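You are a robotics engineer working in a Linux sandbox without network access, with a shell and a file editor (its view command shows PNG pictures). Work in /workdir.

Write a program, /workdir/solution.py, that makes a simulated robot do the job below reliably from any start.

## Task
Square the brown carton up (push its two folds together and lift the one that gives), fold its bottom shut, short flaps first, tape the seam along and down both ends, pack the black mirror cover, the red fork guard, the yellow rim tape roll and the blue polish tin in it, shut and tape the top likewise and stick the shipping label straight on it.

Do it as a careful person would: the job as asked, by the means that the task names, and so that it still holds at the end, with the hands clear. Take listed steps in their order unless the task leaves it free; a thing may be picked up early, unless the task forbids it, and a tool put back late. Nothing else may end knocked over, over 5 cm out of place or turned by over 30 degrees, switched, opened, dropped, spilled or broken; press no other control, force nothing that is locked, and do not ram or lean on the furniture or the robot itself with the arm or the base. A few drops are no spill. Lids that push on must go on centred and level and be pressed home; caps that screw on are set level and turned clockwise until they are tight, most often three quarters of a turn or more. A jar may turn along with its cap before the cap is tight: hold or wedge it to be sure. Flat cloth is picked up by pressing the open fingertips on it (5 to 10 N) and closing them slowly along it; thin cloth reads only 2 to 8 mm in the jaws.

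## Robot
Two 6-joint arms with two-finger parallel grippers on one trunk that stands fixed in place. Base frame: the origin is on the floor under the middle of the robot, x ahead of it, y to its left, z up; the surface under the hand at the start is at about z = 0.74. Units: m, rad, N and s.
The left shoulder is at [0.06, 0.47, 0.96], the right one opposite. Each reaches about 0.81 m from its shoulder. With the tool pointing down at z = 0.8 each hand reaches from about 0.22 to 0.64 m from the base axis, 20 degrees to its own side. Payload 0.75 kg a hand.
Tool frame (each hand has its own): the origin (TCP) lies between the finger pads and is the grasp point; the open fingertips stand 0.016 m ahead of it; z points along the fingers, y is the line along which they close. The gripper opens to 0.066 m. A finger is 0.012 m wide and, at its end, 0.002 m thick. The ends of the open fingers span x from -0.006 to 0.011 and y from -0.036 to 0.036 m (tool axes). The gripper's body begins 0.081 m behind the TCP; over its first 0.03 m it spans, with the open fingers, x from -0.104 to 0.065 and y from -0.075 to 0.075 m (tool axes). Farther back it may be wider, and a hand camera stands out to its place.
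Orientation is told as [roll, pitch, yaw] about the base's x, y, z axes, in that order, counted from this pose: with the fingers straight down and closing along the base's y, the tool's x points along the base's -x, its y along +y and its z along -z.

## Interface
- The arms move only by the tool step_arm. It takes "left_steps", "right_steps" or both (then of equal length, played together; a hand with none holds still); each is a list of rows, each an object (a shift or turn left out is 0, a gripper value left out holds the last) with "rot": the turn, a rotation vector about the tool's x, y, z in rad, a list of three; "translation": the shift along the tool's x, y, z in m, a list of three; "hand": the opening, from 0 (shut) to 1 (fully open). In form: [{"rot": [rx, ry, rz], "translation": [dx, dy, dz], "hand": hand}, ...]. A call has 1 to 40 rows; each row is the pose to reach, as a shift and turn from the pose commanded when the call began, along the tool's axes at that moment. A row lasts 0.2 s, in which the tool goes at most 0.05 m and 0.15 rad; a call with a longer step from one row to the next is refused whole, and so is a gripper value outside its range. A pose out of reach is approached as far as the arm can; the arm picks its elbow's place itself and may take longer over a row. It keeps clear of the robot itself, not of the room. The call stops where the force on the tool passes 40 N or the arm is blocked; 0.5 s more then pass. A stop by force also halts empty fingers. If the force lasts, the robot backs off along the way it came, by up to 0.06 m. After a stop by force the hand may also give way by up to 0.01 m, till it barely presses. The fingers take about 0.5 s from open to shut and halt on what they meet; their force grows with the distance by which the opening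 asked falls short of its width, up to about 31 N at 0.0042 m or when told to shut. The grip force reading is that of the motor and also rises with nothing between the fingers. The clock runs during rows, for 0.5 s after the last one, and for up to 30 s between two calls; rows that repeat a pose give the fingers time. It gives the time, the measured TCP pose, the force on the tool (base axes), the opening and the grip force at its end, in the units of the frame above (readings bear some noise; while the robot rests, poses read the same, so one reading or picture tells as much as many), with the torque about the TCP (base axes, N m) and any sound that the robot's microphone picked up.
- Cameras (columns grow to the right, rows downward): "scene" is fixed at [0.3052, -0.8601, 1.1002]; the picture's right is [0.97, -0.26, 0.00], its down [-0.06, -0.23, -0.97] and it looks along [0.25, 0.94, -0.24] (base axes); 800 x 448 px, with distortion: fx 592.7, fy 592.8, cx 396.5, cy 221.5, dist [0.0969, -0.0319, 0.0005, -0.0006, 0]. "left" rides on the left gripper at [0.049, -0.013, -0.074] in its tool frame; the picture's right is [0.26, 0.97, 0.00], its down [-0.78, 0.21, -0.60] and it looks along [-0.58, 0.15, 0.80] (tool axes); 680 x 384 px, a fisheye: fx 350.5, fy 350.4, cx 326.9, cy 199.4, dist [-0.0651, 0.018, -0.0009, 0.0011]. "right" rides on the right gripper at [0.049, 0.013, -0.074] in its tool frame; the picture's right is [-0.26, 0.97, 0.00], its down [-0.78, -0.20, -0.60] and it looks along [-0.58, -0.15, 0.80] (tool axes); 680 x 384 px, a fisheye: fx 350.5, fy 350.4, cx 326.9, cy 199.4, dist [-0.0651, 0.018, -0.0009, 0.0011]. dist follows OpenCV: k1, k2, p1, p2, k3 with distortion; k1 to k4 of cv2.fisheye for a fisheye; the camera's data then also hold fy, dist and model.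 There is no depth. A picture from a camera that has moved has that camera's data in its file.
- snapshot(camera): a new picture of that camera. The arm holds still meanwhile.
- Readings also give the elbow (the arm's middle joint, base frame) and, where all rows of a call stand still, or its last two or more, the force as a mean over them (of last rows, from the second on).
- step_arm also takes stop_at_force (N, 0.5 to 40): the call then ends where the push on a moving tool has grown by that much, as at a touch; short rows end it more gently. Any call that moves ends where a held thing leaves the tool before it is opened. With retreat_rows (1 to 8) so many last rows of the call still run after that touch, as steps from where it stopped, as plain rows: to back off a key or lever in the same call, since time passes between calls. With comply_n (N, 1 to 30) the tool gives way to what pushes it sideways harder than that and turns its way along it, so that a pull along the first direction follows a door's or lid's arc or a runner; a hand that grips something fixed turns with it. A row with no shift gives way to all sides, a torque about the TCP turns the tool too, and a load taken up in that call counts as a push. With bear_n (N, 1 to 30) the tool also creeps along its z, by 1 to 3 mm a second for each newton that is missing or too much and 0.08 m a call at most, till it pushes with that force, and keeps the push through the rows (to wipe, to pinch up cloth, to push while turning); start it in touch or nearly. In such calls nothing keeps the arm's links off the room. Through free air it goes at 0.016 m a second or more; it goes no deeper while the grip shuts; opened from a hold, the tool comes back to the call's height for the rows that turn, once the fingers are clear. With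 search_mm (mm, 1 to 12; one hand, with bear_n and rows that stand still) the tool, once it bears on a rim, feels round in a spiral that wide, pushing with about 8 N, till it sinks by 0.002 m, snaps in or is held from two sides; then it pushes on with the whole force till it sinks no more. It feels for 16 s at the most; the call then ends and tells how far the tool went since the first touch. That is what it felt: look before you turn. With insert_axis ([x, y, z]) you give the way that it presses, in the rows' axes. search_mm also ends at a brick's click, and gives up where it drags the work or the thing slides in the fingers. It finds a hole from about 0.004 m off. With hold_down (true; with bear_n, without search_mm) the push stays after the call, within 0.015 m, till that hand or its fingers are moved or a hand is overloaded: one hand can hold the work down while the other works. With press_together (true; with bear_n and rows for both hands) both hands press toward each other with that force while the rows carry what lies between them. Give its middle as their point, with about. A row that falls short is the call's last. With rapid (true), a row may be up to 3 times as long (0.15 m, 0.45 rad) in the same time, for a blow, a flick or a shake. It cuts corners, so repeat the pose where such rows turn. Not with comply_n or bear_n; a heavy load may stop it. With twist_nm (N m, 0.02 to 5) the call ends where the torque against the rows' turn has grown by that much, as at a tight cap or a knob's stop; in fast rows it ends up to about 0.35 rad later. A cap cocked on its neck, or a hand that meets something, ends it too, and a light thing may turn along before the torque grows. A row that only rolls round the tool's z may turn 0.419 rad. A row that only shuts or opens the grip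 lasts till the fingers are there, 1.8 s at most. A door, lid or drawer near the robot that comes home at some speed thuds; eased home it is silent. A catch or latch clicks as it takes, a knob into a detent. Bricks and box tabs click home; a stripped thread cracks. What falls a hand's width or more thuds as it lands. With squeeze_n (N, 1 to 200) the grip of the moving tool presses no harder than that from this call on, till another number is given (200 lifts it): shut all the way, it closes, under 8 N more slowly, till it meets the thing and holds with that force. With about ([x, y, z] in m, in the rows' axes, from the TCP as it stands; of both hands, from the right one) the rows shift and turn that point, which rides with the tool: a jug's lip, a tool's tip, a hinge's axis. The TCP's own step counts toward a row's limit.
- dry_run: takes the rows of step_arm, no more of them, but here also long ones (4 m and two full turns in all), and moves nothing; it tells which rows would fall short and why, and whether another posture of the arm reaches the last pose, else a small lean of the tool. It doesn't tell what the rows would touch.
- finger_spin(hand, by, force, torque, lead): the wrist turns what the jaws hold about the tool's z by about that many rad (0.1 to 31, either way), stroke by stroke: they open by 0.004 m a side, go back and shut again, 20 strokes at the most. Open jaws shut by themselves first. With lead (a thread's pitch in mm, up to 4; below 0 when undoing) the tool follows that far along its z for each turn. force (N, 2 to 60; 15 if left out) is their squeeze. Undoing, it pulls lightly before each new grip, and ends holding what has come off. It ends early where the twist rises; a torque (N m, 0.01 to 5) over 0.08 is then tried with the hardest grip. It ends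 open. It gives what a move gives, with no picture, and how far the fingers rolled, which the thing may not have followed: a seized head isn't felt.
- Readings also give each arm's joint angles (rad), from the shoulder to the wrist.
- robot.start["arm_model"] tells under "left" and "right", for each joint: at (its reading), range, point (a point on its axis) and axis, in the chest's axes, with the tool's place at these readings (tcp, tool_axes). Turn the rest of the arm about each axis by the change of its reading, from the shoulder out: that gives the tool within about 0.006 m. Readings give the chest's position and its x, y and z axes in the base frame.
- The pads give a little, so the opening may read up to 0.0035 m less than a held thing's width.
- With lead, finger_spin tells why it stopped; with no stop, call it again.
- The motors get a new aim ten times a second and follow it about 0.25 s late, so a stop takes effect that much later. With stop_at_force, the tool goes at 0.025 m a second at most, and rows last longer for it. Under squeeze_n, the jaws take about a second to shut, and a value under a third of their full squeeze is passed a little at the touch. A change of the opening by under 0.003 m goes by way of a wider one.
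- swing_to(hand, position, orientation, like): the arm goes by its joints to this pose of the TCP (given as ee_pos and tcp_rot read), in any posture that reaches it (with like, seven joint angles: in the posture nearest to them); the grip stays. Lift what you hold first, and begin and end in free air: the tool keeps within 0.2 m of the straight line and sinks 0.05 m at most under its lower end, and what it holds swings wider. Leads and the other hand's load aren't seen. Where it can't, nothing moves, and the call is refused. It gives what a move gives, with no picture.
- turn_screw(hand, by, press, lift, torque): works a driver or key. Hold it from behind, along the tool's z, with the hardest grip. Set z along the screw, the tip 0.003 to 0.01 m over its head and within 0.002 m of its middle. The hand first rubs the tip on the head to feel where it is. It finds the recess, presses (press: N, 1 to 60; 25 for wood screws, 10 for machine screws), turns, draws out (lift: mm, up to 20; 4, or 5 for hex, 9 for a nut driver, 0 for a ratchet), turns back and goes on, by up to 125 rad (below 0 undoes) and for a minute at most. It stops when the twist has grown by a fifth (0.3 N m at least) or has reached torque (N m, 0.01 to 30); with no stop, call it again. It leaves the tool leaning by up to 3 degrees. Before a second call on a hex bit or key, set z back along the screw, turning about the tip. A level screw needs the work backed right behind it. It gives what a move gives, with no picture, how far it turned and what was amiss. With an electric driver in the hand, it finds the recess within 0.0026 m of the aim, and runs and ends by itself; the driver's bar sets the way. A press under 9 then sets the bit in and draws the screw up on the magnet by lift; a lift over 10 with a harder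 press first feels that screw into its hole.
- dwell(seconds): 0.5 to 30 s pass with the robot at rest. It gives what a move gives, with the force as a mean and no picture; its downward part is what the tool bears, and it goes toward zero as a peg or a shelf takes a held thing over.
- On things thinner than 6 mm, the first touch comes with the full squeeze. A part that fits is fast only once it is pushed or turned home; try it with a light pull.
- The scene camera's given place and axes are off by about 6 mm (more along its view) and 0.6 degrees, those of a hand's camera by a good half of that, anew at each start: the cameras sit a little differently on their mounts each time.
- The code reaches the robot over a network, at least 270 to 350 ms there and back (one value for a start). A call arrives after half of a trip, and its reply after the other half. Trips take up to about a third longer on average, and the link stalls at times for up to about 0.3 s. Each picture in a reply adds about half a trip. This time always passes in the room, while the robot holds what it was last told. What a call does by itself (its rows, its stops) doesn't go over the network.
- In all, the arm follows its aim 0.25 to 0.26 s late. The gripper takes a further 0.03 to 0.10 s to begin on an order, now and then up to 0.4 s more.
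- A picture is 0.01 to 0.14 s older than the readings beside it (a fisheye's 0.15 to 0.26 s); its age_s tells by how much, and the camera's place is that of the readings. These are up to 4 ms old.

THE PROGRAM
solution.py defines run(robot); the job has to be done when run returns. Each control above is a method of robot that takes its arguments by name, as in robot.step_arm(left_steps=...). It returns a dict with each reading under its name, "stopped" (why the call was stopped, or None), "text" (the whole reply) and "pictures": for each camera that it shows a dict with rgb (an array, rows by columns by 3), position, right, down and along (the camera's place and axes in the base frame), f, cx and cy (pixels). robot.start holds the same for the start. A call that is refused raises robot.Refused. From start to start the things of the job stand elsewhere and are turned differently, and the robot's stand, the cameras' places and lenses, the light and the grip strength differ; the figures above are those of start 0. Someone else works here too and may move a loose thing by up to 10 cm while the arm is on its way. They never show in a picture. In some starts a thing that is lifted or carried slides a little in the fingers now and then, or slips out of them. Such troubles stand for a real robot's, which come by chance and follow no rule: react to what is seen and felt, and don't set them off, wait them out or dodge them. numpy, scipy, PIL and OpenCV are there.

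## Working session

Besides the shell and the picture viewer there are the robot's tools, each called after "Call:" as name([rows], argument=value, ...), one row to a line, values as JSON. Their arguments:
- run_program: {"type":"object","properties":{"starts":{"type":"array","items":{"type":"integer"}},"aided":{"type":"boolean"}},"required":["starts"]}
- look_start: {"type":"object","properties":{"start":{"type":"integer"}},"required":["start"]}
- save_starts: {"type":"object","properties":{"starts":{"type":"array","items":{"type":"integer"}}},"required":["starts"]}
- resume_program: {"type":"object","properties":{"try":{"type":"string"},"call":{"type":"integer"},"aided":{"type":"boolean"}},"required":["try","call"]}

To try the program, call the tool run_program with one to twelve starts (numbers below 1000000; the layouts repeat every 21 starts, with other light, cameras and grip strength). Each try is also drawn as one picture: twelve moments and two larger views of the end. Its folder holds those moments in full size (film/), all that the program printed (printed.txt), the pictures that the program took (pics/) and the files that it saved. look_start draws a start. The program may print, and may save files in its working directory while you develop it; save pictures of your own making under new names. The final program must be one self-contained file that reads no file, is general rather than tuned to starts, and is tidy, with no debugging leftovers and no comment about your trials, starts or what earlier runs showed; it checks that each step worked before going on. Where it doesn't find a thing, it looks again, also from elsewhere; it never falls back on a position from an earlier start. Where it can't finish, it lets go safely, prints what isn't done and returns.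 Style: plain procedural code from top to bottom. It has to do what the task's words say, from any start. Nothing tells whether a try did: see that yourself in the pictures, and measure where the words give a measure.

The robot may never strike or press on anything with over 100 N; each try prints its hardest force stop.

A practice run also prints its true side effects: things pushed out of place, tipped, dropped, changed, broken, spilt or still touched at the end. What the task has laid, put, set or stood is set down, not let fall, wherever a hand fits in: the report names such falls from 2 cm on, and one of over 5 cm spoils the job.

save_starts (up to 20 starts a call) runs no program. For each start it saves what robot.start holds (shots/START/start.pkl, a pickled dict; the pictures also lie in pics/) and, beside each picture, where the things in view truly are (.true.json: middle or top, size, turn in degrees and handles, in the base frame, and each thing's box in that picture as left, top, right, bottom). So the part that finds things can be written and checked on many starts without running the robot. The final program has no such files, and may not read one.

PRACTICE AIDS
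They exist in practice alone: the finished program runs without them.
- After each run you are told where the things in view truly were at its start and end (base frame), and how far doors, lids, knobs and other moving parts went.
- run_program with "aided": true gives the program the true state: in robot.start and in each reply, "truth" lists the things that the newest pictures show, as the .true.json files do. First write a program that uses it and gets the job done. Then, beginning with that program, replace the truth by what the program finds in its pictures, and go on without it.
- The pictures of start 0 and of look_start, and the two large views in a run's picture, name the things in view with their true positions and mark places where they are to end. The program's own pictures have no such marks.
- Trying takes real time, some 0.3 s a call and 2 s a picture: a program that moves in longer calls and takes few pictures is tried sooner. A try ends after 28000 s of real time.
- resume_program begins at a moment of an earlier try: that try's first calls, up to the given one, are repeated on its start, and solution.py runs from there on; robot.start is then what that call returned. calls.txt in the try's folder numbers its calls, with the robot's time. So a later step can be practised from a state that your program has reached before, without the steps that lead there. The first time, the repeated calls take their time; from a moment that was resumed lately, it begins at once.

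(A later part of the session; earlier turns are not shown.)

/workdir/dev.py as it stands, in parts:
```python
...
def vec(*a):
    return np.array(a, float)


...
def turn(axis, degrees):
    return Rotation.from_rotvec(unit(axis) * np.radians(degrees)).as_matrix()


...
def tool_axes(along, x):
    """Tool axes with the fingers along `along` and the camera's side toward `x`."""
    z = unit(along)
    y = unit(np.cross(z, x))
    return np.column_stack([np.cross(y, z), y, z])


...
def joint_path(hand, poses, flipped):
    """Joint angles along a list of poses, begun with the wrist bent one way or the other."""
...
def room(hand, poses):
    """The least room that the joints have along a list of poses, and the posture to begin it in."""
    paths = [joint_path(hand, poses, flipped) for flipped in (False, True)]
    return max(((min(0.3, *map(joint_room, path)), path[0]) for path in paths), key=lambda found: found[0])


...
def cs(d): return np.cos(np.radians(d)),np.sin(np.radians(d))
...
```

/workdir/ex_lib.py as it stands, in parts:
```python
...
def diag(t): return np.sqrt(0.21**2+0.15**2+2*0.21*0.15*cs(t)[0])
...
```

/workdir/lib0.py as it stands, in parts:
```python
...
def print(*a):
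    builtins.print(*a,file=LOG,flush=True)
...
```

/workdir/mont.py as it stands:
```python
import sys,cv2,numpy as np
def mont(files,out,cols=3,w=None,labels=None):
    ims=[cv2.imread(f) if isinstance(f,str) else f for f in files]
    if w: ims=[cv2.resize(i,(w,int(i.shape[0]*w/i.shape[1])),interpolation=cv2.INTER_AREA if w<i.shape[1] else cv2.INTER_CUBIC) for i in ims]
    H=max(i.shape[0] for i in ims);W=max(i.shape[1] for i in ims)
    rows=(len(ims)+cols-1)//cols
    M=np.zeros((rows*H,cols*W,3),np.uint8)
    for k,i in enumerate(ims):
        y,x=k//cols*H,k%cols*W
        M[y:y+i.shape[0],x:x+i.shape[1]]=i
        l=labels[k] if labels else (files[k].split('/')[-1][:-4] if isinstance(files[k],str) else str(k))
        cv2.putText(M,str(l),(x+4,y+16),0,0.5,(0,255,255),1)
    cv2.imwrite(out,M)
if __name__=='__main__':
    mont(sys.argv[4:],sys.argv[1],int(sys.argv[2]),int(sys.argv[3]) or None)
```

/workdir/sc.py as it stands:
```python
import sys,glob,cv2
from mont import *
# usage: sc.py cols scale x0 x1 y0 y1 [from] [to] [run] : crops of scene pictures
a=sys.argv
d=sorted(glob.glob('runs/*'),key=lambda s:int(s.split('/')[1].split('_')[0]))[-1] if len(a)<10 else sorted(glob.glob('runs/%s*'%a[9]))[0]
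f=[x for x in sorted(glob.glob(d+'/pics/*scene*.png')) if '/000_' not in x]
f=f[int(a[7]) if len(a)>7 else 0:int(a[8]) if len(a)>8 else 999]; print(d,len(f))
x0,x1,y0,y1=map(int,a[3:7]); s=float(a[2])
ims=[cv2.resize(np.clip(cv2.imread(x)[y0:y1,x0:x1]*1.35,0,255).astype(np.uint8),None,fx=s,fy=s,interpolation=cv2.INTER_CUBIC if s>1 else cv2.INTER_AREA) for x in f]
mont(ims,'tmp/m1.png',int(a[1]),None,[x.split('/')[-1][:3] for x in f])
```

Call:
run_program(starts=[3], aided=true)

```text
start 3: the program ran to its end; ended at 69 s after 51 calls; force stops 0; side effects: none; picture: runs/021_start3/film.png
truly, at the start (base frame, m): brown carton middle [0.38, 0.145, 0.742], turned -90.0 degrees; black mirror cover middle [0.309, 0.455, 0.755], turned -99.0 degrees; brown carton inside top [0.335, 0.145, 0.818], turned -90.0 degrees; red fork guard middle [0.476, 0.427, 0.753], turned 81.0 degrees; yellow rim tape roll middle [0.571, 0.298, 0.75], turned 113.0 degrees; blue polish tin middle [0.444, 0.308, 0.754], turned 96.0 degrees; shipping label middle [0.535, -0.185, 0.815], turned -90.0 degrees; brown carton back bottom flap middle [0.291, -0.005, 0.751], turned to 0.0 degrees (shut 90.0, open 0.0); brown carton right bottom flap middle [0.295, -0.035, 0.744], turned to -0.0 degrees (shut 90.0, open 0.0); brown carton back wall middle [0.38, -0.005, 0.751], turned to 178.0 degrees (shut 90.0, open 0.0); brown carton right wall middle [0.38, -0.035, 0.744], turned to 2.0 degrees (shut 90.0, open 0.0); brown carton front bottom flap middle [0.291, 0.145, 0.742], turned to 0.0 degrees (shut 90.0, open 0.0); brown carton left bottom flap middle [0.295, 0.175, 0.748], turned to 0.0 degrees (shut 90.0, open 0.0); brown carton back top flap middle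 [0.469, -0.005, 0.751], turned to 0.0 degrees (shut 90.0, open 0.0); brown carton right top flap middle [0.465, -0.035, 0.744], turned to -0.0 degrees (shut 90.0, open 0.0); brown carton left wall middle [0.38, 0.175, 0.748], turned to 2.0 degrees (shut 90.0, open 0.0)
truly, at the end (base frame, m): brown carton middle [0.289, 0.067, 0.866], turned -128.0 degrees; black mirror cover middle [0.309, 0.455, 0.755], turned -99.0 degrees; red fork guard middle [0.476, 0.427, 0.753], turned 81.0 degrees; yellow rim tape roll middle [0.571, 0.298, 0.75], turned 113.0 degrees; blue polish tin middle [0.444, 0.308, 0.754], turned 96.0 degrees; shipping label middle [0.535, -0.185, 0.815], turned -90.0 degrees; brown carton left wall middle [0.42, 0.11, 0.866], turned to 95.5 degrees (shut 90.0, open 0.0); brown carton right wall middle [0.288, -0.059, 0.866], turned to 95.5 degrees (shut 90.0, open 0.0); brown carton left bottom flap middle [0.42, 0.11, 0.951], turned to 0.0 degrees (shut 90.0, open 0.0); brown carton right bottom flap middle [0.288, -0.058, 0.951], turned to -0.0 degrees (shut 90.0, open 0.0); brown carton back wall middle [0.418, -0.016, 0.866], turned to 84.5 degrees (shut 90.0, open 0.0); brown carton left top flap middle [0.42, 0.11, 0.782], turned to 0.0 degrees (shut 90.0, open 0.0); brown carton back bottom flap middle [0.418, -0.016, 0.955], turned to 0.0 degrees (shut 90.0, open 0.0); brown carton right top flap middle [0.288, -0.058, 0.782], turned to 0.0 degrees (shut 90.0, open 0.0); brown carton front bottom flap middle [0.289, 0.067, 0.955], turned to 0.0 degrees (shut 90.0, open 0.0); brown carton back top flap middle [0.418, -0.016, 0.778], turned to 0.6 degrees (shut 90.0, open 0.0)
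truly, parts that move: brown carton back bottom flap turns from 90 (shut) to 0 (open) degrees: 0 at the start, 0 to 0 on the way, 0 at the end; brown carton right bottom flap turns from 90 (shut) to 0 (open) degrees: -0 at the start, -0 to -0 on the way, -0 at the end; brown carton back wall turns from 90 (shut) to 0 (open) degrees: 178 at the start, 45 to 178 on the way, 84.5 at the end; brown carton right wall turns from 90 (shut) to 0 (open) degrees: 2 at the start, 2 to 135 on the way, 95.5 at the end; brown carton front bottom flap turns from 90 (shut) to 0 (open) degrees: 0 at the start, 0 to 0 on the way, 0 at the end; brown carton left bottom flap turns from 90 (shut) to 0 (open) degrees: 0 at the start, 0 to 0 on the way, 0 at the end; brown carton back top flap turns from 90 (shut) to 0 (open) degrees: 0 at the start, 0 to 0.6 on the way, 0.6 at the end; brown carton right top flap turns from 90 (shut) to 0 (open) degrees: -0 at the start, -0 to -0 on the way, 0 at the end
```

```bash
cd /workdir; ./lg; python3 sc.py 5 0.95 180 580 20 400
```

```text
/workdir/runs/021_start3
#4 down L e[-2  1  0] F[-4  0 10] w50 R e[-3 -1 -1] F[-2 -3  2] w50 | 
#7 arc30 L e[0 1 0] F[0 9 0] w50 R e[ 0 -1 -3] F[ -1 -11  -2] w50 | carton [0.381, 0.137, 0.743] y-91 t1, RW 29
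gap 0.34857625557210525 0.3485490928127226
#9 level L e[-2 -2 -1] F[ 3  3 -3] w50 R e[0 2 0] F[ 4 -2  0] w50 | carton [0.38, 0.134, 0.78] y-90 t21, RW 52
      gap 323 model 323 [array([  21.,   15.,  128.,   58.,   38., -114.]), array([ 39.,  26., 108.,  52.,  36., -94.])]
#11 lift L e[-4 -6  1] F[ 1  3 -4] w50 R e[-6  7  0] F[ 3  1 -2] w50 | carton [0.376, 0.082, 0.889] y-90 t29, RW 71
      gap 294 model 294 [array([  22.,    4.,  125.,   72.,   52., -114.]), array([  30.,   10.,  118.,   73.,   51., -114.])]
#13 flip L e[-5 -5 -2] F[0 2 1] w50 R e[-4  5 -1] F[ 2 -2  1] w50 | carton [0.287, 0.064, 0.916] y-128 t91, RW 98
      gap 242 model 240 [array([ 18.,  32., 113.,  88.,  90., -52.]), array([ 25.,  35., 105.,  92.,  90., -52.])]
#15 down L e[-3 -5 -1] F[-3  2  3] w50 R e[-3  4  1] F[-4 -3  3] w50 | carton [0.288, 0.064, 0.866] y-128 t90, RW 97
      gap 243 model 241 [array([ 18.,  41., 111.,  88.,  90., -59.]), array([ 24.,  43., 103.,  93.,  90., -58.])]
#17 to 100 L e[-3 -3 -1] F[-3  4  2] w50 R e[-4  3  0] F[-5 -5  3] w50 | carton [0.285, 0.058, 0.866] y-131 t90, RW 106
      gap 223 model 221 [array([ 20.,  41., 110.,  89.,  89., -59.]), array([ 26.,  44., 102.,  94.,  89., -58.])]
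#19    back 90 L e[-1  0 -3] F[ 3  0 -4] w50 R e[-1  1 -3] F[ 4  2 -3] w50 | carton [0.292, 0.068, 0.866] y-127 t90, RW 94
      gap 251 model 249 [array([ 17.,  41., 111.,  88.,  90., -60.]), array([ 24.,  44., 103.,  93.,  90., -59.])]
#21    back 80 L e[-2 -1 -3] F[ 3 -1 -3] w50 R e[-2  1 -4] F[ 4  1 -5] w50 | carton [0.296, 0.074, 0.866] y-123 t90, RW 84
      gap 271 model 270 [array([ 16.,  40., 112.,  87.,  90., -60.]), array([ 23.,  44., 104.,  92.,  91., -59.])]
#23    back 70 L e[-2 -1 -3] F[ 4 -1 -4] w50 R e[-2  2 -4] F[ 4  2 -4] w50 | carton [0.301, 0.08, 0.866] y-120 t90, RW 75
      gap 288 model 287 [array([ 15.,  40., 113.,  85.,  91., -60.]), array([ 22.,  43., 105.,  91.,  92., -60.])]
#25    back 60 L e[-3 -1 -3] F[ 3 -2 -4] w50 R e[-2  2 -4] F[ 4  1 -3] w50 | carton [0.304, 0.083, 0.866] y-118 t90, RW 70
      gap 304 model 297 [array([ 14.,  40., 113.,  84.,  92., -61.]), array([ 20.,  43., 106.,  90.,  92., -60.])]
#27    back 50 L e[-2 -1 -3] F[ 4 -1 -4] w50 R e[-2  1 -4] F[ 4  2 -4] w50 | carton [0.304, 0.083, 0.866] y-118 t90, RW 70
      gap 319 model 297 [array([ 13.,  40., 114.,  83.,  92., -61.]), array([ 20.,  43., 106.,  89.,  93., -61.])]
#29 to 120 L e[-3 -4  0] F[-4  3  2] w50 R e[-4  3  0] F[-4 -5  3] w50 | carton [0.279, 0.039, 0.867] y-135 t90, RW 126
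      gap 175 model 171 [array([ 23.,  41., 108.,  92.,  87., -57.]), array([ 29.,  45.,  99.,  96.,  87., -56.])]
#31    back 110 L e[-1 -1 -2] F[ 4 -1 -2] w50 R e[-1  0 -4] F[ 5  2 -3] w50 | carton [0.284, 0.051, 0.866] y-133 t90, RW 114
      gap 205 model 202 [array([ 21.,  41., 109.,  91.,  89., -58.]), array([ 27.,  45., 101.,  95.,  88., -57.])]
#33    back 100 L e[-2  0 -4] F[ 4  0 -4] w50 R e[-2  1 -4] F[ 4  2 -5] w50 | carton [0.287, 0.06, 0.866] y-130 t90, RW 104
      gap 229 model 226 [array([ 19.,  41., 111.,  89.,  89., -59.]), array([ 25.,  44., 102.,  94.,  89., -58.])]
#35    back 90 L e[-2 -1 -4] F[ 4 -1 -4] w50 R e[-2  1 -5] F[ 4  2 -3] w50 | carton [0.291, 0.067, 0.866] y-127 t90, RW 94
      gap 250 model 248 [array([ 18.,  41., 111.,  88.,  90., -60.]), array([ 24.,  44., 103.,  92.,  90., -58.])]
#37    back 80 L e[-3 -1 -4] F[ 4 -2 -3] w50 R e[-2  1 -4] F[ 4  2 -4] w50 | carton [0.295, 0.074, 0.866] y-124 t90, RW 85
      gap 271 model 268 [array([ 16.,  41., 112.,  87.,  91., -60.]), array([ 23.,  44., 104.,  91.,  91., -59.])]
#39    back 70 L e[-3 -1 -3] F[ 3 -1 -4] w50 R e[-3  2 -4] F[ 5  2 -3] w50 | carton [0.295, 0.074, 0.866] y-124 t90, RW 85
      gap 288 model 268 [array([ 15.,  40., 113.,  85.,  91., -61.]), array([ 22.,  43., 105.,  90.,  91., -60.])]
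#41 to 140 L e[ 8 11  0] F[-5 18  4] w50 R e[  6 -11  -1] F[ -8 -20   5] w50 | carton [0.288, 0.031, 0.867] y-138 t90, RW 135
      gap 151 model 149 [array([ 24.,  42., 106.,  94.,  86., -56.]), array([ 30.,  46.,  97.,  98.,  86., -55.])]
#43    back 130 L e[-1  0 -4] F[ 4 -1 -3] w50 R e[ 0  0 -3] F[ 5  2 -3] w50 | carton [0.28, 0.031, 0.866] y-137 t90, RW 133
      gap 155 model 153 [array([ 24.,  42., 107.,  94.,  87., -57.]), array([ 30.,  46.,  97.,  97.,  87., -55.])]
#45    back 120 L e[-2 -1 -5] F[ 4 -1 -3] w50 R e[-2  1 -4] F[ 4  3 -5] w50 | carton [0.28, 0.042, 0.866] y-135 t90, RW 123
      gap 180 model 178 [array([ 22.,  42., 108.,  92.,  88., -58.]), array([ 28.,  46.,  99.,  96.,  88., -56.])]
#47    back 110 L e[-2 -1 -5] F[ 4 -2 -4] w50 R e[-1  2 -5] F[ 4  3 -4] w50 | carton [0.283, 0.052, 0.866] y-134 t90, RW 114
      gap 204 model 202 [array([ 21.,  42., 109.,  91.,  88., -58.]), array([ 27.,  45., 100.,  95.,  88., -57.])]
#49    back 100 L e[-3  0 -5] F[ 4 -1 -4] w50 R e[-2  1 -5] F[ 5  2 -4] w50 | carton [0.285, 0.061, 0.866] y-131 t90, RW 103
      gap 229 model 227 [array([ 19.,  41., 111.,  89.,  89., -59.]), array([ 25.,  45., 102.,  94.,  89., -58.])]
#51    back 90 L e[-3 -1 -4] F[ 4 -2 -3] w50 R e[-3  1 -4] F[ 5  3 -4] w50 | carton [0.289, 0.067, 0.866] y-128 t90, RW 95
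      gap 250 model 246 [array([ 18.,  41., 111.,  88.,  90., -60.]), array([ 24.,  44., 104.,  93.,  90., -59.])]
runs/021_start3 23
```

View /workdir/tmp/m1.png

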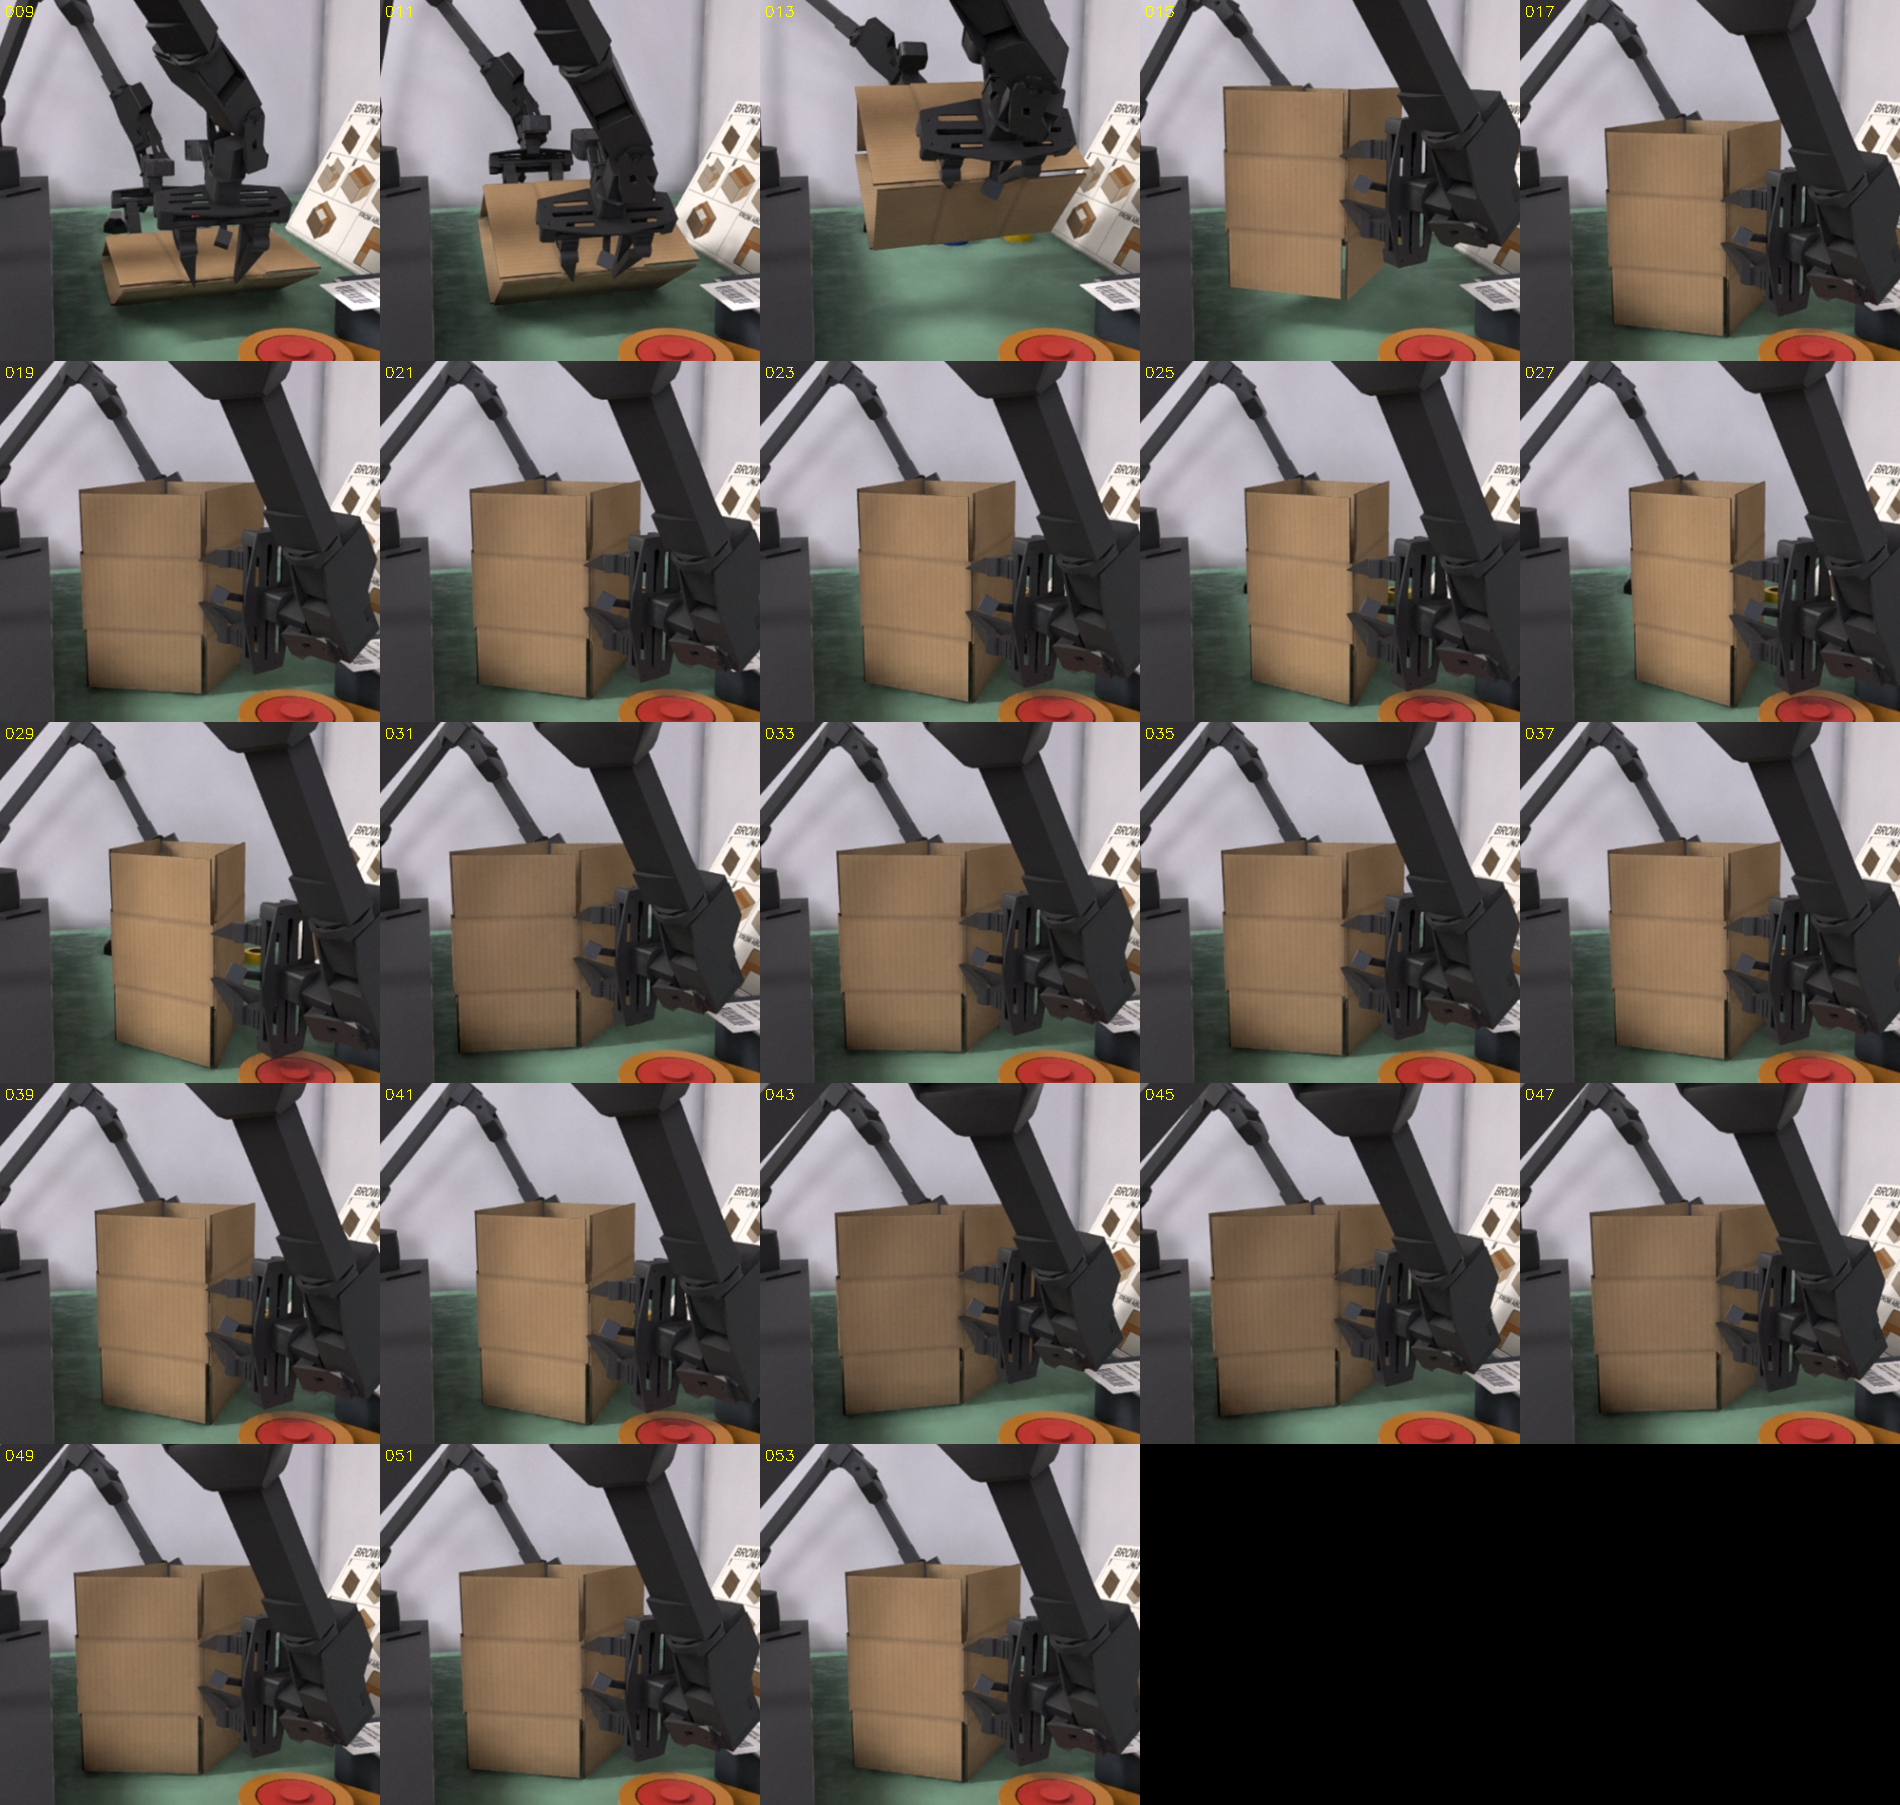

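```bash
cd /workdir
cat >> ex_lib.py <<'E'
GUN_EL=52
GUN_TOOL=(vec(-0.036,-0.015,-0.003),tool_axes(vec(cs(GUN_EL)[0],0,-cs(GUN_EL)[1]),-X))
ROLLER=vec(0.150,-0.044,0)
def gunpose(p,d,al,F=0*Z):
    """roller centre at p, travelling along d, handle leaning ahead by al"""
    hub=np.cross(Z,d); a=-d*cs(al)[1]-Z*cs(al)[0]; Rg=np.column_stack([a,np.cross(hub,a),hub])
    return p+Rg@(GUN_TOOL[0]-ROLLER),Rg@GUN_TOOL[1],F+3*Z
E
cat > t10.py <<'E'
from dev import *
exec(open('ex_lib.py').read())
def path(c,hd,zt,a0,a1):
    d=turn(Z,hd)@X; c=vec(c[0],c[1],zt)
    return [gunpose(c-d*0.14-0.03*Z,d,a0),gunpose(c-d*0.117-0.05*Z,d,a0),gunpose(c-d*0.115+0.01*Z,d,a0),gunpose(c+0.012*Z,d,(a0+a1)/2),gunpose(c+d*0.115+0.01*Z,d,a1),gunpose(c+d*0.117-0.06*Z,d,a1)]
for zt in (0.916,0.841):
  for a0,a1 in ((-10,55),(-30,75)):
    print('zt',zt,a0,a1)
    for x in (0.3,0.35,0.4):
        for y in (-0.08,-0.03,0.02,0.07):
            print(x,y,' '.join('%5.2f'%room('right',path((x,y),hd,zt,a0,a1))[0] for hd in range(110,251,10)))
print(list(range(110,251,10)))
E
python3 t10.py
```

```text
zt 0.916 -10 55
0.3 -0.08 -0.13 -1.10 -0.99 -0.95 -1.07 -1.17 -1.26 -1.33 -1.38 -1.40 -0.13 -0.13 -0.13 -0.13 -0.13
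0.3 -0.03 -0.13 -0.13 -0.94 -0.87 -0.95 -1.07 -1.18 -1.29 -1.40 -1.57 -0.13 -0.13 -0.13 -0.13 -0.13
0.3 0.02 -0.13 -0.13 -0.91 -0.79 -0.78 -0.95 -1.09 -1.23 -1.39 -1.63 -0.13 -0.13 -0.13 -0.13 -0.13
0.3 0.07 -0.13 -0.13 -0.13 -0.70 -0.63 -0.79 -0.97 -1.13 -1.33 -1.63 -0.14 -0.13 -0.13 -0.13 -0.13
0.35 -0.08 -0.13 -0.99 -0.91 -0.95 -1.07 -1.18 -1.28 -1.37 -1.48 -0.13 -0.13 -0.13 -0.13 -0.13 -0.13
0.35 -0.03 -0.13 -0.98 -0.85 -0.80 -0.95 -1.08 -1.21 -1.34 -1.52 -0.13 -0.13 -0.13 -0.13 -0.13 -0.13
0.35 0.02 -0.13 -0.13 -0.80 -0.71 -0.80 -0.96 -1.11 -1.28 -1.50 -0.13 -0.13 -0.13 -0.13 -0.13 -0.13
0.35 0.07 -0.13 -0.13 -0.75 -0.59 -0.56 -0.81 -0.99 -1.18 -1.43 -0.13 -0.13 -0.13 -0.13 -0.13 -0.13
0.4 -0.08 -0.13 -0.89 -0.83 -0.94 -1.07 -1.19 -1.31 -1.46 -0.13 -0.13 -0.13 -0.13 -0.13 -0.13 -0.13
0.4 -0.03 -0.13 -0.87 -0.76 -0.78 -0.95 -1.09 -1.24 -1.42 -0.13 -0.13 -0.13 -0.13 -0.13 -0.13 -0.13
0.4 0.02 -0.13 -0.13 -0.68 -0.62 -0.79 -0.97 -1.14 -1.34 -1.67 -0.13 -0.13 -0.13 -0.13 -0.13 -0.13
0.4 0.07 -0.13 -0.13 -0.61 -0.48 -0.54 -0.81 -1.00 -1.23 -1.59 -0.15 -0.13 -0.13 -0.13 -0.13 -0.13
zt 0.916 -30 75
0.3 -0.08 -1.32 -1.13 -0.99 -0.96 -0.97 -1.12 -1.27 -1.43 -1.58 -0.13 -1.27 -0.17 -0.13 -0.13 -0.14
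0.3 -0.03 -1.36 -1.14 -0.96 -0.88 -0.88 -1.00 -1.18 -1.36 -1.53 -0.13 -0.82 -0.13 -0.13 -0.13 -0.13
0.3 0.02 -1.41 -1.15 -0.94 -0.80 -0.78 -0.86 -1.07 -1.27 -1.47 -0.13 -0.64 -0.13 -0.13 -0.13 -0.13
0.3 0.07 -0.18 -1.15 -0.91 -0.71 -0.66 -0.71 -0.95 -1.18 -1.40 -0.13 -0.56 -0.13 -0.13 -0.13 -0.13
0.35 -0.08 -1.19 -1.01 -0.92 -0.91 -0.99 -1.16 -1.33 -1.50 -0.13 -1.05 -0.13 -0.13 -0.13 -0.13 -0.17
0.35 -0.03 -1.23 -1.01 -0.86 -0.82 -0.85 -1.05 -1.24 -1.43 -0.13 -0.89 -0.13 -0.13 -0.13 -0.13 -0.13
0.35 0.02 -1.26 -1.01 -0.81 -0.72 -0.74 -0.91 -1.13 -1.34 -1.55 -0.82 -0.18 -0.13 -0.13 -0.13 -0.13
0.35 0.07 -0.18 -1.01 -0.77 -0.60 -0.60 -0.73 -1.01 -1.25 -1.48 -0.79 -0.21 -0.13 -0.13 -0.13 -0.13
0.4 -0.08 -1.07 -0.90 -0.85 -0.86 -1.02 -1.21 -1.39 -1.57 -1.03 -0.45 -0.13 -0.13 -0.13 -0.13 -0.20
0.4 -0.03 -1.10 -0.89 -0.77 -0.76 -0.87 -1.09 -1.29 -1.49 -0.13 -0.48 -0.13 -0.13 -0.13 -0.13 -0.17
0.4 0.02 -1.12 -0.88 -0.69 -0.64 -0.70 -0.95 -1.19 -1.41 -0.13 -0.50 -0.13 -0.13 -0.13 -0.13 -0.13
0.4 0.07 -1.14 -0.87 -0.64 -0.49 -0.53 -0.78 -1.06 -1.32 -1.56 -0.52 -0.13 -0.13 -0.13 -0.13 -0.13
zt 0.841 -10 55
0.3 -0.08 -0.15 -1.35 -1.22 -1.19 -1.26 -1.40 -1.54 -1.69  0.30 -1.17 -0.13 -0.13 -0.13 -0.13 -0.13
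0.3 -0.03 -0.15 -0.15 -1.19 -1.11 -1.12 -1.28 -1.45 -1.62  0.01 -0.98 -0.13 -0.13 -0.13 -0.13 -0.13
0.3 0.02 -0.16 -0.15 -1.15 -1.02 -1.00 -1.15 -1.33 -1.53 -0.13 -0.90 -0.13 -0.13 -0.13 -0.13 -0.13
0.3 0.07 -0.16 -0.16 -0.15 -0.93 -0.87 -0.98 -1.19 -1.42 -1.67 -0.89 -0.14 -0.13 -0.13 -0.13 -0.13
0.35 -0.08 -0.15 -1.24 -1.15 -1.13 -1.28 -1.43 -1.60  0.30 -1.15 -0.46 -0.13 -0.13 -0.13 -0.13 -0.13
0.35 -0.03 -0.15 -1.22 -1.08 -1.04 -1.14 -1.31 -1.50 -0.06 -1.10 -0.47 -0.13 -0.13 -0.13 -0.13 -0.13
0.35 0.02 -0.16 -0.15 -1.03 -0.94 -0.97 -1.17 -1.38 -1.60 -0.13 -0.50 -0.13 -0.13 -0.13 -0.13 -0.13
0.35 0.07 -0.16 -0.16 -0.96 -0.82 -0.80 -1.00 -1.24 -1.49 -0.13 -0.54 -0.13 -0.13 -0.13 -0.13 -0.13
0.4 -0.08 -1.28 -1.13 -1.07 -1.12 -1.29 -1.47 -1.65 -0.13 -0.73 -0.13 -0.13 -0.13 -0.13 -0.13 -0.13
0.4 -0.03 -0.15 -1.10 -0.99 -0.97 -1.15 -1.34 -1.55 -0.13 -0.77 -0.13 -0.13 -0.13 -0.13 -0.13 -0.13
0.4 0.02 -0.16 -1.06 -0.90 -0.85 -0.98 -1.20 -1.43 -1.68 -0.83 -0.13 -0.13 -0.13 -0.13 -0.13 -0.13
0.4 0.07 -0.16 -0.16 -0.82 -0.71 -0.73 -1.02 -1.27 -1.56 -0.91 -0.15 -0.13 -0.13 -0.13 -0.13 -0.13
zt 0.841 -30 75
0.3 -0.08 -1.54 -1.40 -1.24 -1.20 -1.22 -1.28 -1.47 -0.13 -1.35 -1.17 -0.93 -0.17 -0.13 -0.13 -0.13
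0.3 -0.03 -0.28 -1.42 -1.22 -1.12 -1.13 -1.20 -1.36 -1.57 -0.13 -1.01 -0.61 -0.13 -0.13 -0.13 -0.13
0.3 0.02 -0.27 -1.43 -1.18 -1.03 -1.03 -1.09 -1.23 -1.46 -0.13 -0.92 -0.51 -0.13 -0.13 -0.13 -0.13
0.3 0.07 -0.27 -1.43 -1.14 -0.94 -0.89 -0.95 -1.09 -1.35 -0.13 -0.87 -0.46 -0.13 -0.13 -0.13 -0.13
0.35 -0.08 -1.48 -1.28 -1.16 -1.16 -1.21 -1.34 -1.54 -0.13 -1.13 -0.80 -0.13 -0.13 -0.13 -0.13 -0.13
0.35 -0.03 -1.53 -1.28 -1.10 -1.06 -1.11 -1.20 -1.42 -0.13 -1.06 -0.71 -0.13 -0.13 -0.13 -0.13 -0.13
0.35 0.02 -0.27 -1.26 -1.05 -0.96 -0.98 -1.08 -1.30 -1.54 -1.03 -0.67 -0.17 -0.13 -0.13 -0.13 -0.13
0.35 0.07 -0.27 -1.24 -0.99 -0.83 -0.83 -0.93 -1.16 -1.42 -0.13 -0.66 -0.20 -0.13 -0.13 -0.13 -0.13
0.4 -0.08 -1.34 -1.15 -1.09 -1.11 -1.19 -1.39 -1.60 -1.15 -0.85 -0.35 -0.13 -0.13 -0.13 -0.13 -0.16
0.4 -0.03 -1.36 -1.13 -1.00 -1.00 -1.08 -1.25 -1.48 -0.13 -0.83 -0.38 -0.13 -0.13 -0.13 -0.13 -0.13
0.4 0.02 -1.39 -1.11 -0.91 -0.88 -0.94 -1.10 -1.36 -0.13 -0.83 -0.41 -0.13 -0.13 -0.13 -0.13 -0.13
0.4 0.07 -1.40 -1.07 -0.84 -0.73 -0.77 -0.92 -1.22 -1.49 -0.85 -0.44 -0.13 -0.13 -0.13 -0.13 -0.13
[110, 120, 130, 140, 150, 160, 170, 180, 190, 200, 210, 220, 230, 240, 250]
```

```bash
cd /workdir; python3 - <<'E'
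import pickle
s=pickle.load(open('shots/0/start.pkl','rb'))
for j in s['arm_model']['right']['joints'] if 'joints' in s['arm_model']['right'] else s['arm_model']['right']: print(j)
from dev import *
exec(open('ex_lib.py').read())
def path(c,hd,zt,a0,a1):
    d=turn(Z,hd)@X; c=vec(c[0],c[1],zt)
    return [gunpose(c-d*0.14-0.03*Z,d,a0),gunpose(c-d*0.117-0.05*Z,d,a0),gunpose(c-d*0.115+0.01*Z,d,a0),gunpose(c+0.012*Z,d,(a0+a1)/2),gunpose(c+d*0.115+0.01*Z,d,a1),gunpose(c+d*0.117-0.06*Z,d,a1)]
for hd in (150,180,210):
  for f in (0,1):
    print(hd,f); print(np.degrees(joint_path('right',path((0.35,-0.03),hd,0.916,-10,55),f)).round(0)[[0,2,4,7,10,13,-1]])
E
```

```text
at
range
point
axis
slides
tcp
tool_axes
150 0
[[ 26.  19.  79.  46.  48. 130.]
 [ 28.  16.  81.  44.  47. 133.]
 [ 33.  11.  82.  35.  45. 140.]
 [ 50.   4.  91.   4.  33. 164.]
 [ 69.   4.  92. -36.  37. 198.]
 [ 85.  11.  90. -60.  50. 216.]
 [101.  34.  80. -76.  67. 226.]]
150 1
[[  26.   19.   79. -134.  -48.  -50.]
 [  28.   16.   81. -136.  -47.  -47.]
 [  33.   11.   82. -145.  -45.  -40.]
 [  50.    4.   91. -176.  -33.  -16.]
 [  69.    4.   92. -216.  -37.   18.]
 [  85.   11.   90. -240.  -50.   36.]
 [ 101.   34.   80. -256.  -67.   46.]]
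180 0
[[  29.   58.   11.   48.   87.  132.]
 [  30.   56.   11.   47.   87.  134.]
 [  33.   40.   35.   45.   78.  127.]
 [  42.   14.   77.   42.   53.  112.]
 [  55.   -2.   99.   29.   32.  117.]
 [  74.  -10.  115.  -27.   16.  167.]
 [ 103.    2.  130. -105.   43.  249.]]
180 1
[[  29.   58.   11. -132.  -87.  -48.]
 [  30.   56.   11. -133.  -87.  -46.]
 [  33.   40.   35. -135.  -78.  -53.]
 [  42.   14.   77. -138.  -53.  -68.]
 [  55.   -2.   99. -151.  -32.  -63.]
 [  74.  -10.  115. -207.  -16.  -13.]
 [ 103.    2.  130. -285.  -43.   69.]]
210 0
[[ 37.  61.  11.  54. 102. 116.]
 [ 37.  60.  11.  54. 102. 118.]
 [ 37.  56.  11.  54. 101. 117.]
 [ 39.  33.  47.  50.  84.  97.]
 [ 42.   6.  89.  54.  63.  75.]
 [ 47. -13. 119.  63.  46.  54.]
 [ 65. -27. 158. 130.  28. -23.]]
210 1
[[  37.   61.   11. -126. -102.  -64.]
 [  37.   60.   11. -126. -102.  -62.]
 [  37.   56.   11. -126. -101.  -63.]
 [  39.   33.   47. -130.  -84.  -83.]
 [  42.    6.   89. -126.  -63. -105.]
 [  47.  -13.  119. -117.  -46. -126.]
 [  65.  -27.  158.  -50.  -28. -203.]]
```

```bash
cd /workdir; sed -i 's/GUN_TOOL=(vec(-0.036,-0.015,-0.003),tool_axes(vec(cs(GUN_EL)\[0\],0,-cs(GUN_EL)\[1\]),-X))/GUN_TOOL=(vec(-0.036,-0.015,-0.003),tool_axes(vec(cs(GUN_EL)[0],0,-cs(GUN_EL)[1]),X))/' ex_lib.py; grep GUN_TOOL= ex_lib.py; python3 t10.py;  python3 - <<'E'
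import pickle
s=pickle.load(open('shots/0/start.pkl','rb'))
print(s['arm_model']['right']['range'])
E
```

```text
GUN_TOOL=(vec(-0.036,-0.015,-0.003),tool_axes(vec(cs(GUN_EL)[0],0,-cs(GUN_EL)[1]),X))
zt 0.916 -10 55
0.3 -0.08 -0.13 -0.13  0.27  0.30  0.30  0.30  0.30  0.30  0.07 -0.13 -0.13 -0.13 -0.21 -0.29 -0.38
0.3 -0.03 -0.13 -0.13 -0.13  0.30  0.30  0.30  0.30  0.30 -0.13 -0.13 -0.13 -0.13 -0.16 -0.25 -0.34
0.3 0.02 -0.13 -0.13 -0.13 -0.13  0.30  0.30  0.30 -0.13 -0.13 -0.13 -0.13 -0.13 -0.13 -0.20 -0.29
0.3 0.07 -0.13 -0.13 -0.13 -0.13 -0.13  0.30  0.11 -0.13 -0.13 -0.13 -0.13 -0.13 -0.13 -0.16 -0.26
0.35 -0.08 -0.13 -0.13  0.30  0.30  0.30  0.30  0.30 -0.13 -0.13 -0.13 -0.13 -0.15 -0.24 -0.32 -0.41
0.35 -0.03 -0.13 -0.13 -0.13  0.30  0.30  0.30  0.30 -0.13 -0.13 -0.13 -0.13 -0.13 -0.19 -0.28 -0.37
0.35 0.02 -0.13 -0.13 -0.13 -0.13  0.30  0.30 -0.13 -0.13 -0.13 -0.13 -0.13 -0.13 -0.14 -0.23 -0.33
0.35 0.07 -0.13 -0.13 -0.13 -0.13 -0.13  0.21 -0.13 -0.13 -0.13 -0.13 -0.13 -0.13 -0.13 -0.19 -0.29
0.4 -0.08 -0.13 -0.13  0.30  0.30  0.30  0.30 -0.13 -0.13 -0.13 -0.13 -0.13 -0.17 -0.26 -0.35 -0.44
0.4 -0.03 -0.13 -0.13 -0.13  0.30  0.30  0.30 -0.13 -0.13 -0.13 -0.13 -0.13 -0.13 -0.21 -0.31 -0.40
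0.4 0.02 -0.13 -0.13 -0.13 -0.13  0.30 -0.13 -0.13 -0.13 -0.13 -0.13 -0.13 -0.13 -0.17 -0.26 -0.35
0.4 0.07 -0.13 -0.13 -0.13 -0.13 -0.13 -0.13 -0.13 -0.13 -0.13 -0.13 -0.13 -0.13 -0.13 -0.22 -0.28
zt 0.916 -30 75
0.3 -0.08 -0.18 -0.18 -0.18  0.21  0.30  0.30  0.30 -0.13 -0.13 -0.13 -0.16 -0.25 -0.33 -0.41 -0.50
0.3 -0.03 -0.18 -0.18 -0.18 -0.18  0.27  0.30  0.02 -0.13 -0.13 -0.13 -0.13 -0.20 -0.29 -0.37 -0.46
0.3 0.02 -0.18 -0.18 -0.18 -0.18  0.04  0.30 -0.13 -0.13 -0.13 -0.13 -0.13 -0.15 -0.24 -0.33 -0.42
0.3 0.07 -0.18 -0.18 -0.18 -0.18 -0.18  0.17 -0.13 -0.13 -0.13 -0.13 -0.13 -0.13 -0.21 -0.30 -0.39
0.35 -0.08 -0.18 -0.18 -0.18  0.26  0.30  0.30 -0.13 -0.13 -0.13 -0.13 -0.19 -0.28 -0.36 -0.45 -0.53
0.35 -0.03 -0.18 -0.18 -0.18 -0.00  0.30  0.22 -0.13 -0.13 -0.13 -0.13 -0.14 -0.23 -0.32 -0.41 -0.49
0.35 0.02 -0.18 -0.18 -0.18 -0.18  0.13 -0.13 -0.13 -0.13 -0.13 -0.13 -0.13 -0.18 -0.28 -0.37 -0.46
0.35 0.07 -0.18 -0.18 -0.18 -0.18 -0.18 -0.13 -0.13 -0.13 -0.13 -0.13 -0.13 -0.14 -0.24 -0.33 -0.43
0.4 -0.08 -0.18 -0.18 -0.13  0.29  0.30 -0.13 -0.13 -0.13 -0.13 -0.13 -0.21 -0.30 -0.39 -0.48 -0.56
0.4 -0.03 -0.18 -0.18 -0.18  0.06  0.30 -0.13 -0.13 -0.13 -0.13 -0.13 -0.16 -0.25 -0.35 -0.44 -0.53
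0.4 0.02 -0.18 -0.18 -0.18 -0.18  0.10 -0.13 -0.13 -0.13 -0.13 -0.13 -0.13 -0.21 -0.31 -0.40 -0.49
0.4 0.07 -0.18 -0.18 -0.18 -0.18 -0.18 -0.13 -0.13 -0.13 -0.13 -0.13 -0.13 -0.17 -0.27 -0.36 -0.46
zt 0.841 -10 55
0.3 -0.08 -0.15 -0.15  0.19  0.30  0.30  0.30  0.30  0.30  0.30 -0.13 -0.13 -0.13 -0.15 -0.24 -0.33
0.3 -0.03 -0.15 -0.15 -0.15  0.22  0.30  0.30  0.30  0.30  0.01 -0.13 -0.13 -0.13 -0.13 -0.19 -0.28
0.3 0.02 -0.16 -0.15 -0.15 -0.15  0.27  0.30  0.30  0.29 -0.13 -0.13 -0.13 -0.13 -0.13 -0.15 -0.24
0.3 0.07 -0.16 -0.16 -0.15 -0.15 -0.13  0.30  0.30 -0.13 -0.13 -0.13 -0.13 -0.13 -0.13 -0.13 -0.21
0.35 -0.08 -0.15 -0.15  0.22  0.30  0.30  0.30  0.30  0.30 -0.13 -0.13 -0.13 -0.13 -0.18 -0.27 -0.36
0.35 -0.03 -0.15 -0.15 -0.15  0.26  0.30  0.30  0.30 -0.06 -0.13 -0.13 -0.13 -0.13 -0.13 -0.23 -0.32
0.35 0.02 -0.16 -0.15 -0.15 -0.13  0.30  0.30  0.30 -0.13 -0.13 -0.13 -0.13 -0.13 -0.13 -0.18 -0.28
0.35 0.07 -0.16 -0.16 -0.15 -0.15  0.07  0.30 -0.13 -0.13 -0.13 -0.13 -0.13 -0.13 -0.13 -0.15 -0.24
0.4 -0.08 -0.15 -0.15  0.23  0.30  0.30  0.30  0.30 -0.13 -0.13 -0.13 -0.13 -0.13 -0.21 -0.30 -0.39
0.4 -0.03 -0.15 -0.15 -0.15  0.28  0.30  0.30 -0.13 -0.13 -0.13 -0.13 -0.13 -0.13 -0.16 -0.26 -0.35
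0.4 0.02 -0.16 -0.15 -0.15 -0.05  0.30  0.30 -0.13 -0.13 -0.13 -0.13 -0.13 -0.13 -0.13 -0.21 -0.31
0.4 0.07 -0.16 -0.16 -0.15 -0.15  0.11 -0.13 -0.13 -0.13 -0.13 -0.13 -0.13 -0.13 -0.13 -0.18 -0.28
zt 0.841 -30 75
0.3 -0.08 -0.28 -0.29 -0.30  0.05  0.26  0.30  0.30 -0.13 -0.13 -0.13 -0.16 -0.20 -0.28 -0.37 -0.45
0.3 -0.03 -0.28 -0.28 -0.29 -0.30  0.12  0.30  0.25 -0.13 -0.13 -0.13 -0.13 -0.25 -0.24 -0.33 -0.41
0.3 0.02 -0.27 -0.28 -0.28 -0.29 -0.13  0.19 -0.13 -0.13 -0.13 -0.13 -0.13 -0.13 -0.20 -0.29 -0.38
0.3 0.07 -0.27 -0.27 -0.28 -0.29 -0.30  0.01 -0.13 -0.13 -0.13 -0.13 -0.13 -0.13 -0.16 -0.26 -0.35
0.35 -0.08 -0.28 -0.29 -0.30  0.11  0.30  0.30 -0.13 -0.13 -0.13 -0.13 -0.44 -0.23 -0.32 -0.40 -0.49
0.35 -0.03 -0.28 -0.28 -0.29 -0.17  0.17  0.30 -0.13 -0.13 -0.13 -0.13 -0.13 -0.18 -0.27 -0.36 -0.45
0.35 0.02 -0.27 -0.28 -0.28 -0.29 -0.03  0.17 -0.13 -0.13 -0.13 -0.13 -0.13 -0.14 -0.23 -0.33 -0.42
0.35 0.07 -0.27 -0.27 -0.28 -0.29 -0.30 -0.13 -0.13 -0.13 -0.13 -0.13 -0.13 -0.13 -0.20 -0.29 -0.39
0.4 -0.08 -0.28 -0.29 -0.30  0.14  0.30 -0.13 -0.13 -0.13 -0.13 -0.13 -0.17 -0.26 -0.34 -0.43 -0.52
0.4 -0.03 -0.28 -0.28 -0.29 -0.10  0.20 -0.13 -0.13 -0.13 -0.13 -0.13 -0.13 -0.21 -0.30 -0.39 -0.48
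0.4 0.02 -0.27 -0.28 -0.29 -0.30  0.02 -0.13 -0.13 -0.13 -0.13 -0.13 -0.13 -0.17 -0.26 -0.36 -0.45
0.4 0.07 -0.27 -0.27 -0.28 -0.29 -0.30 -0.13 -0.13 -0.13 -0.13 -0.13 -0.13 -0.13 -0.23 -0.32 -0.42
[110, 120, 130, 140, 150, 160, 170, 180, 190, 200, 210, 220, 230, 240, 250]
[[-3.05433, 3.05433], [-1.81514, 1.22173], [0.0, 0.0], [0.03491, 3.10669], [-3.05433, 3.05433], [-1.8326, 2.19911], [-3.05433, 3.05433]]
```

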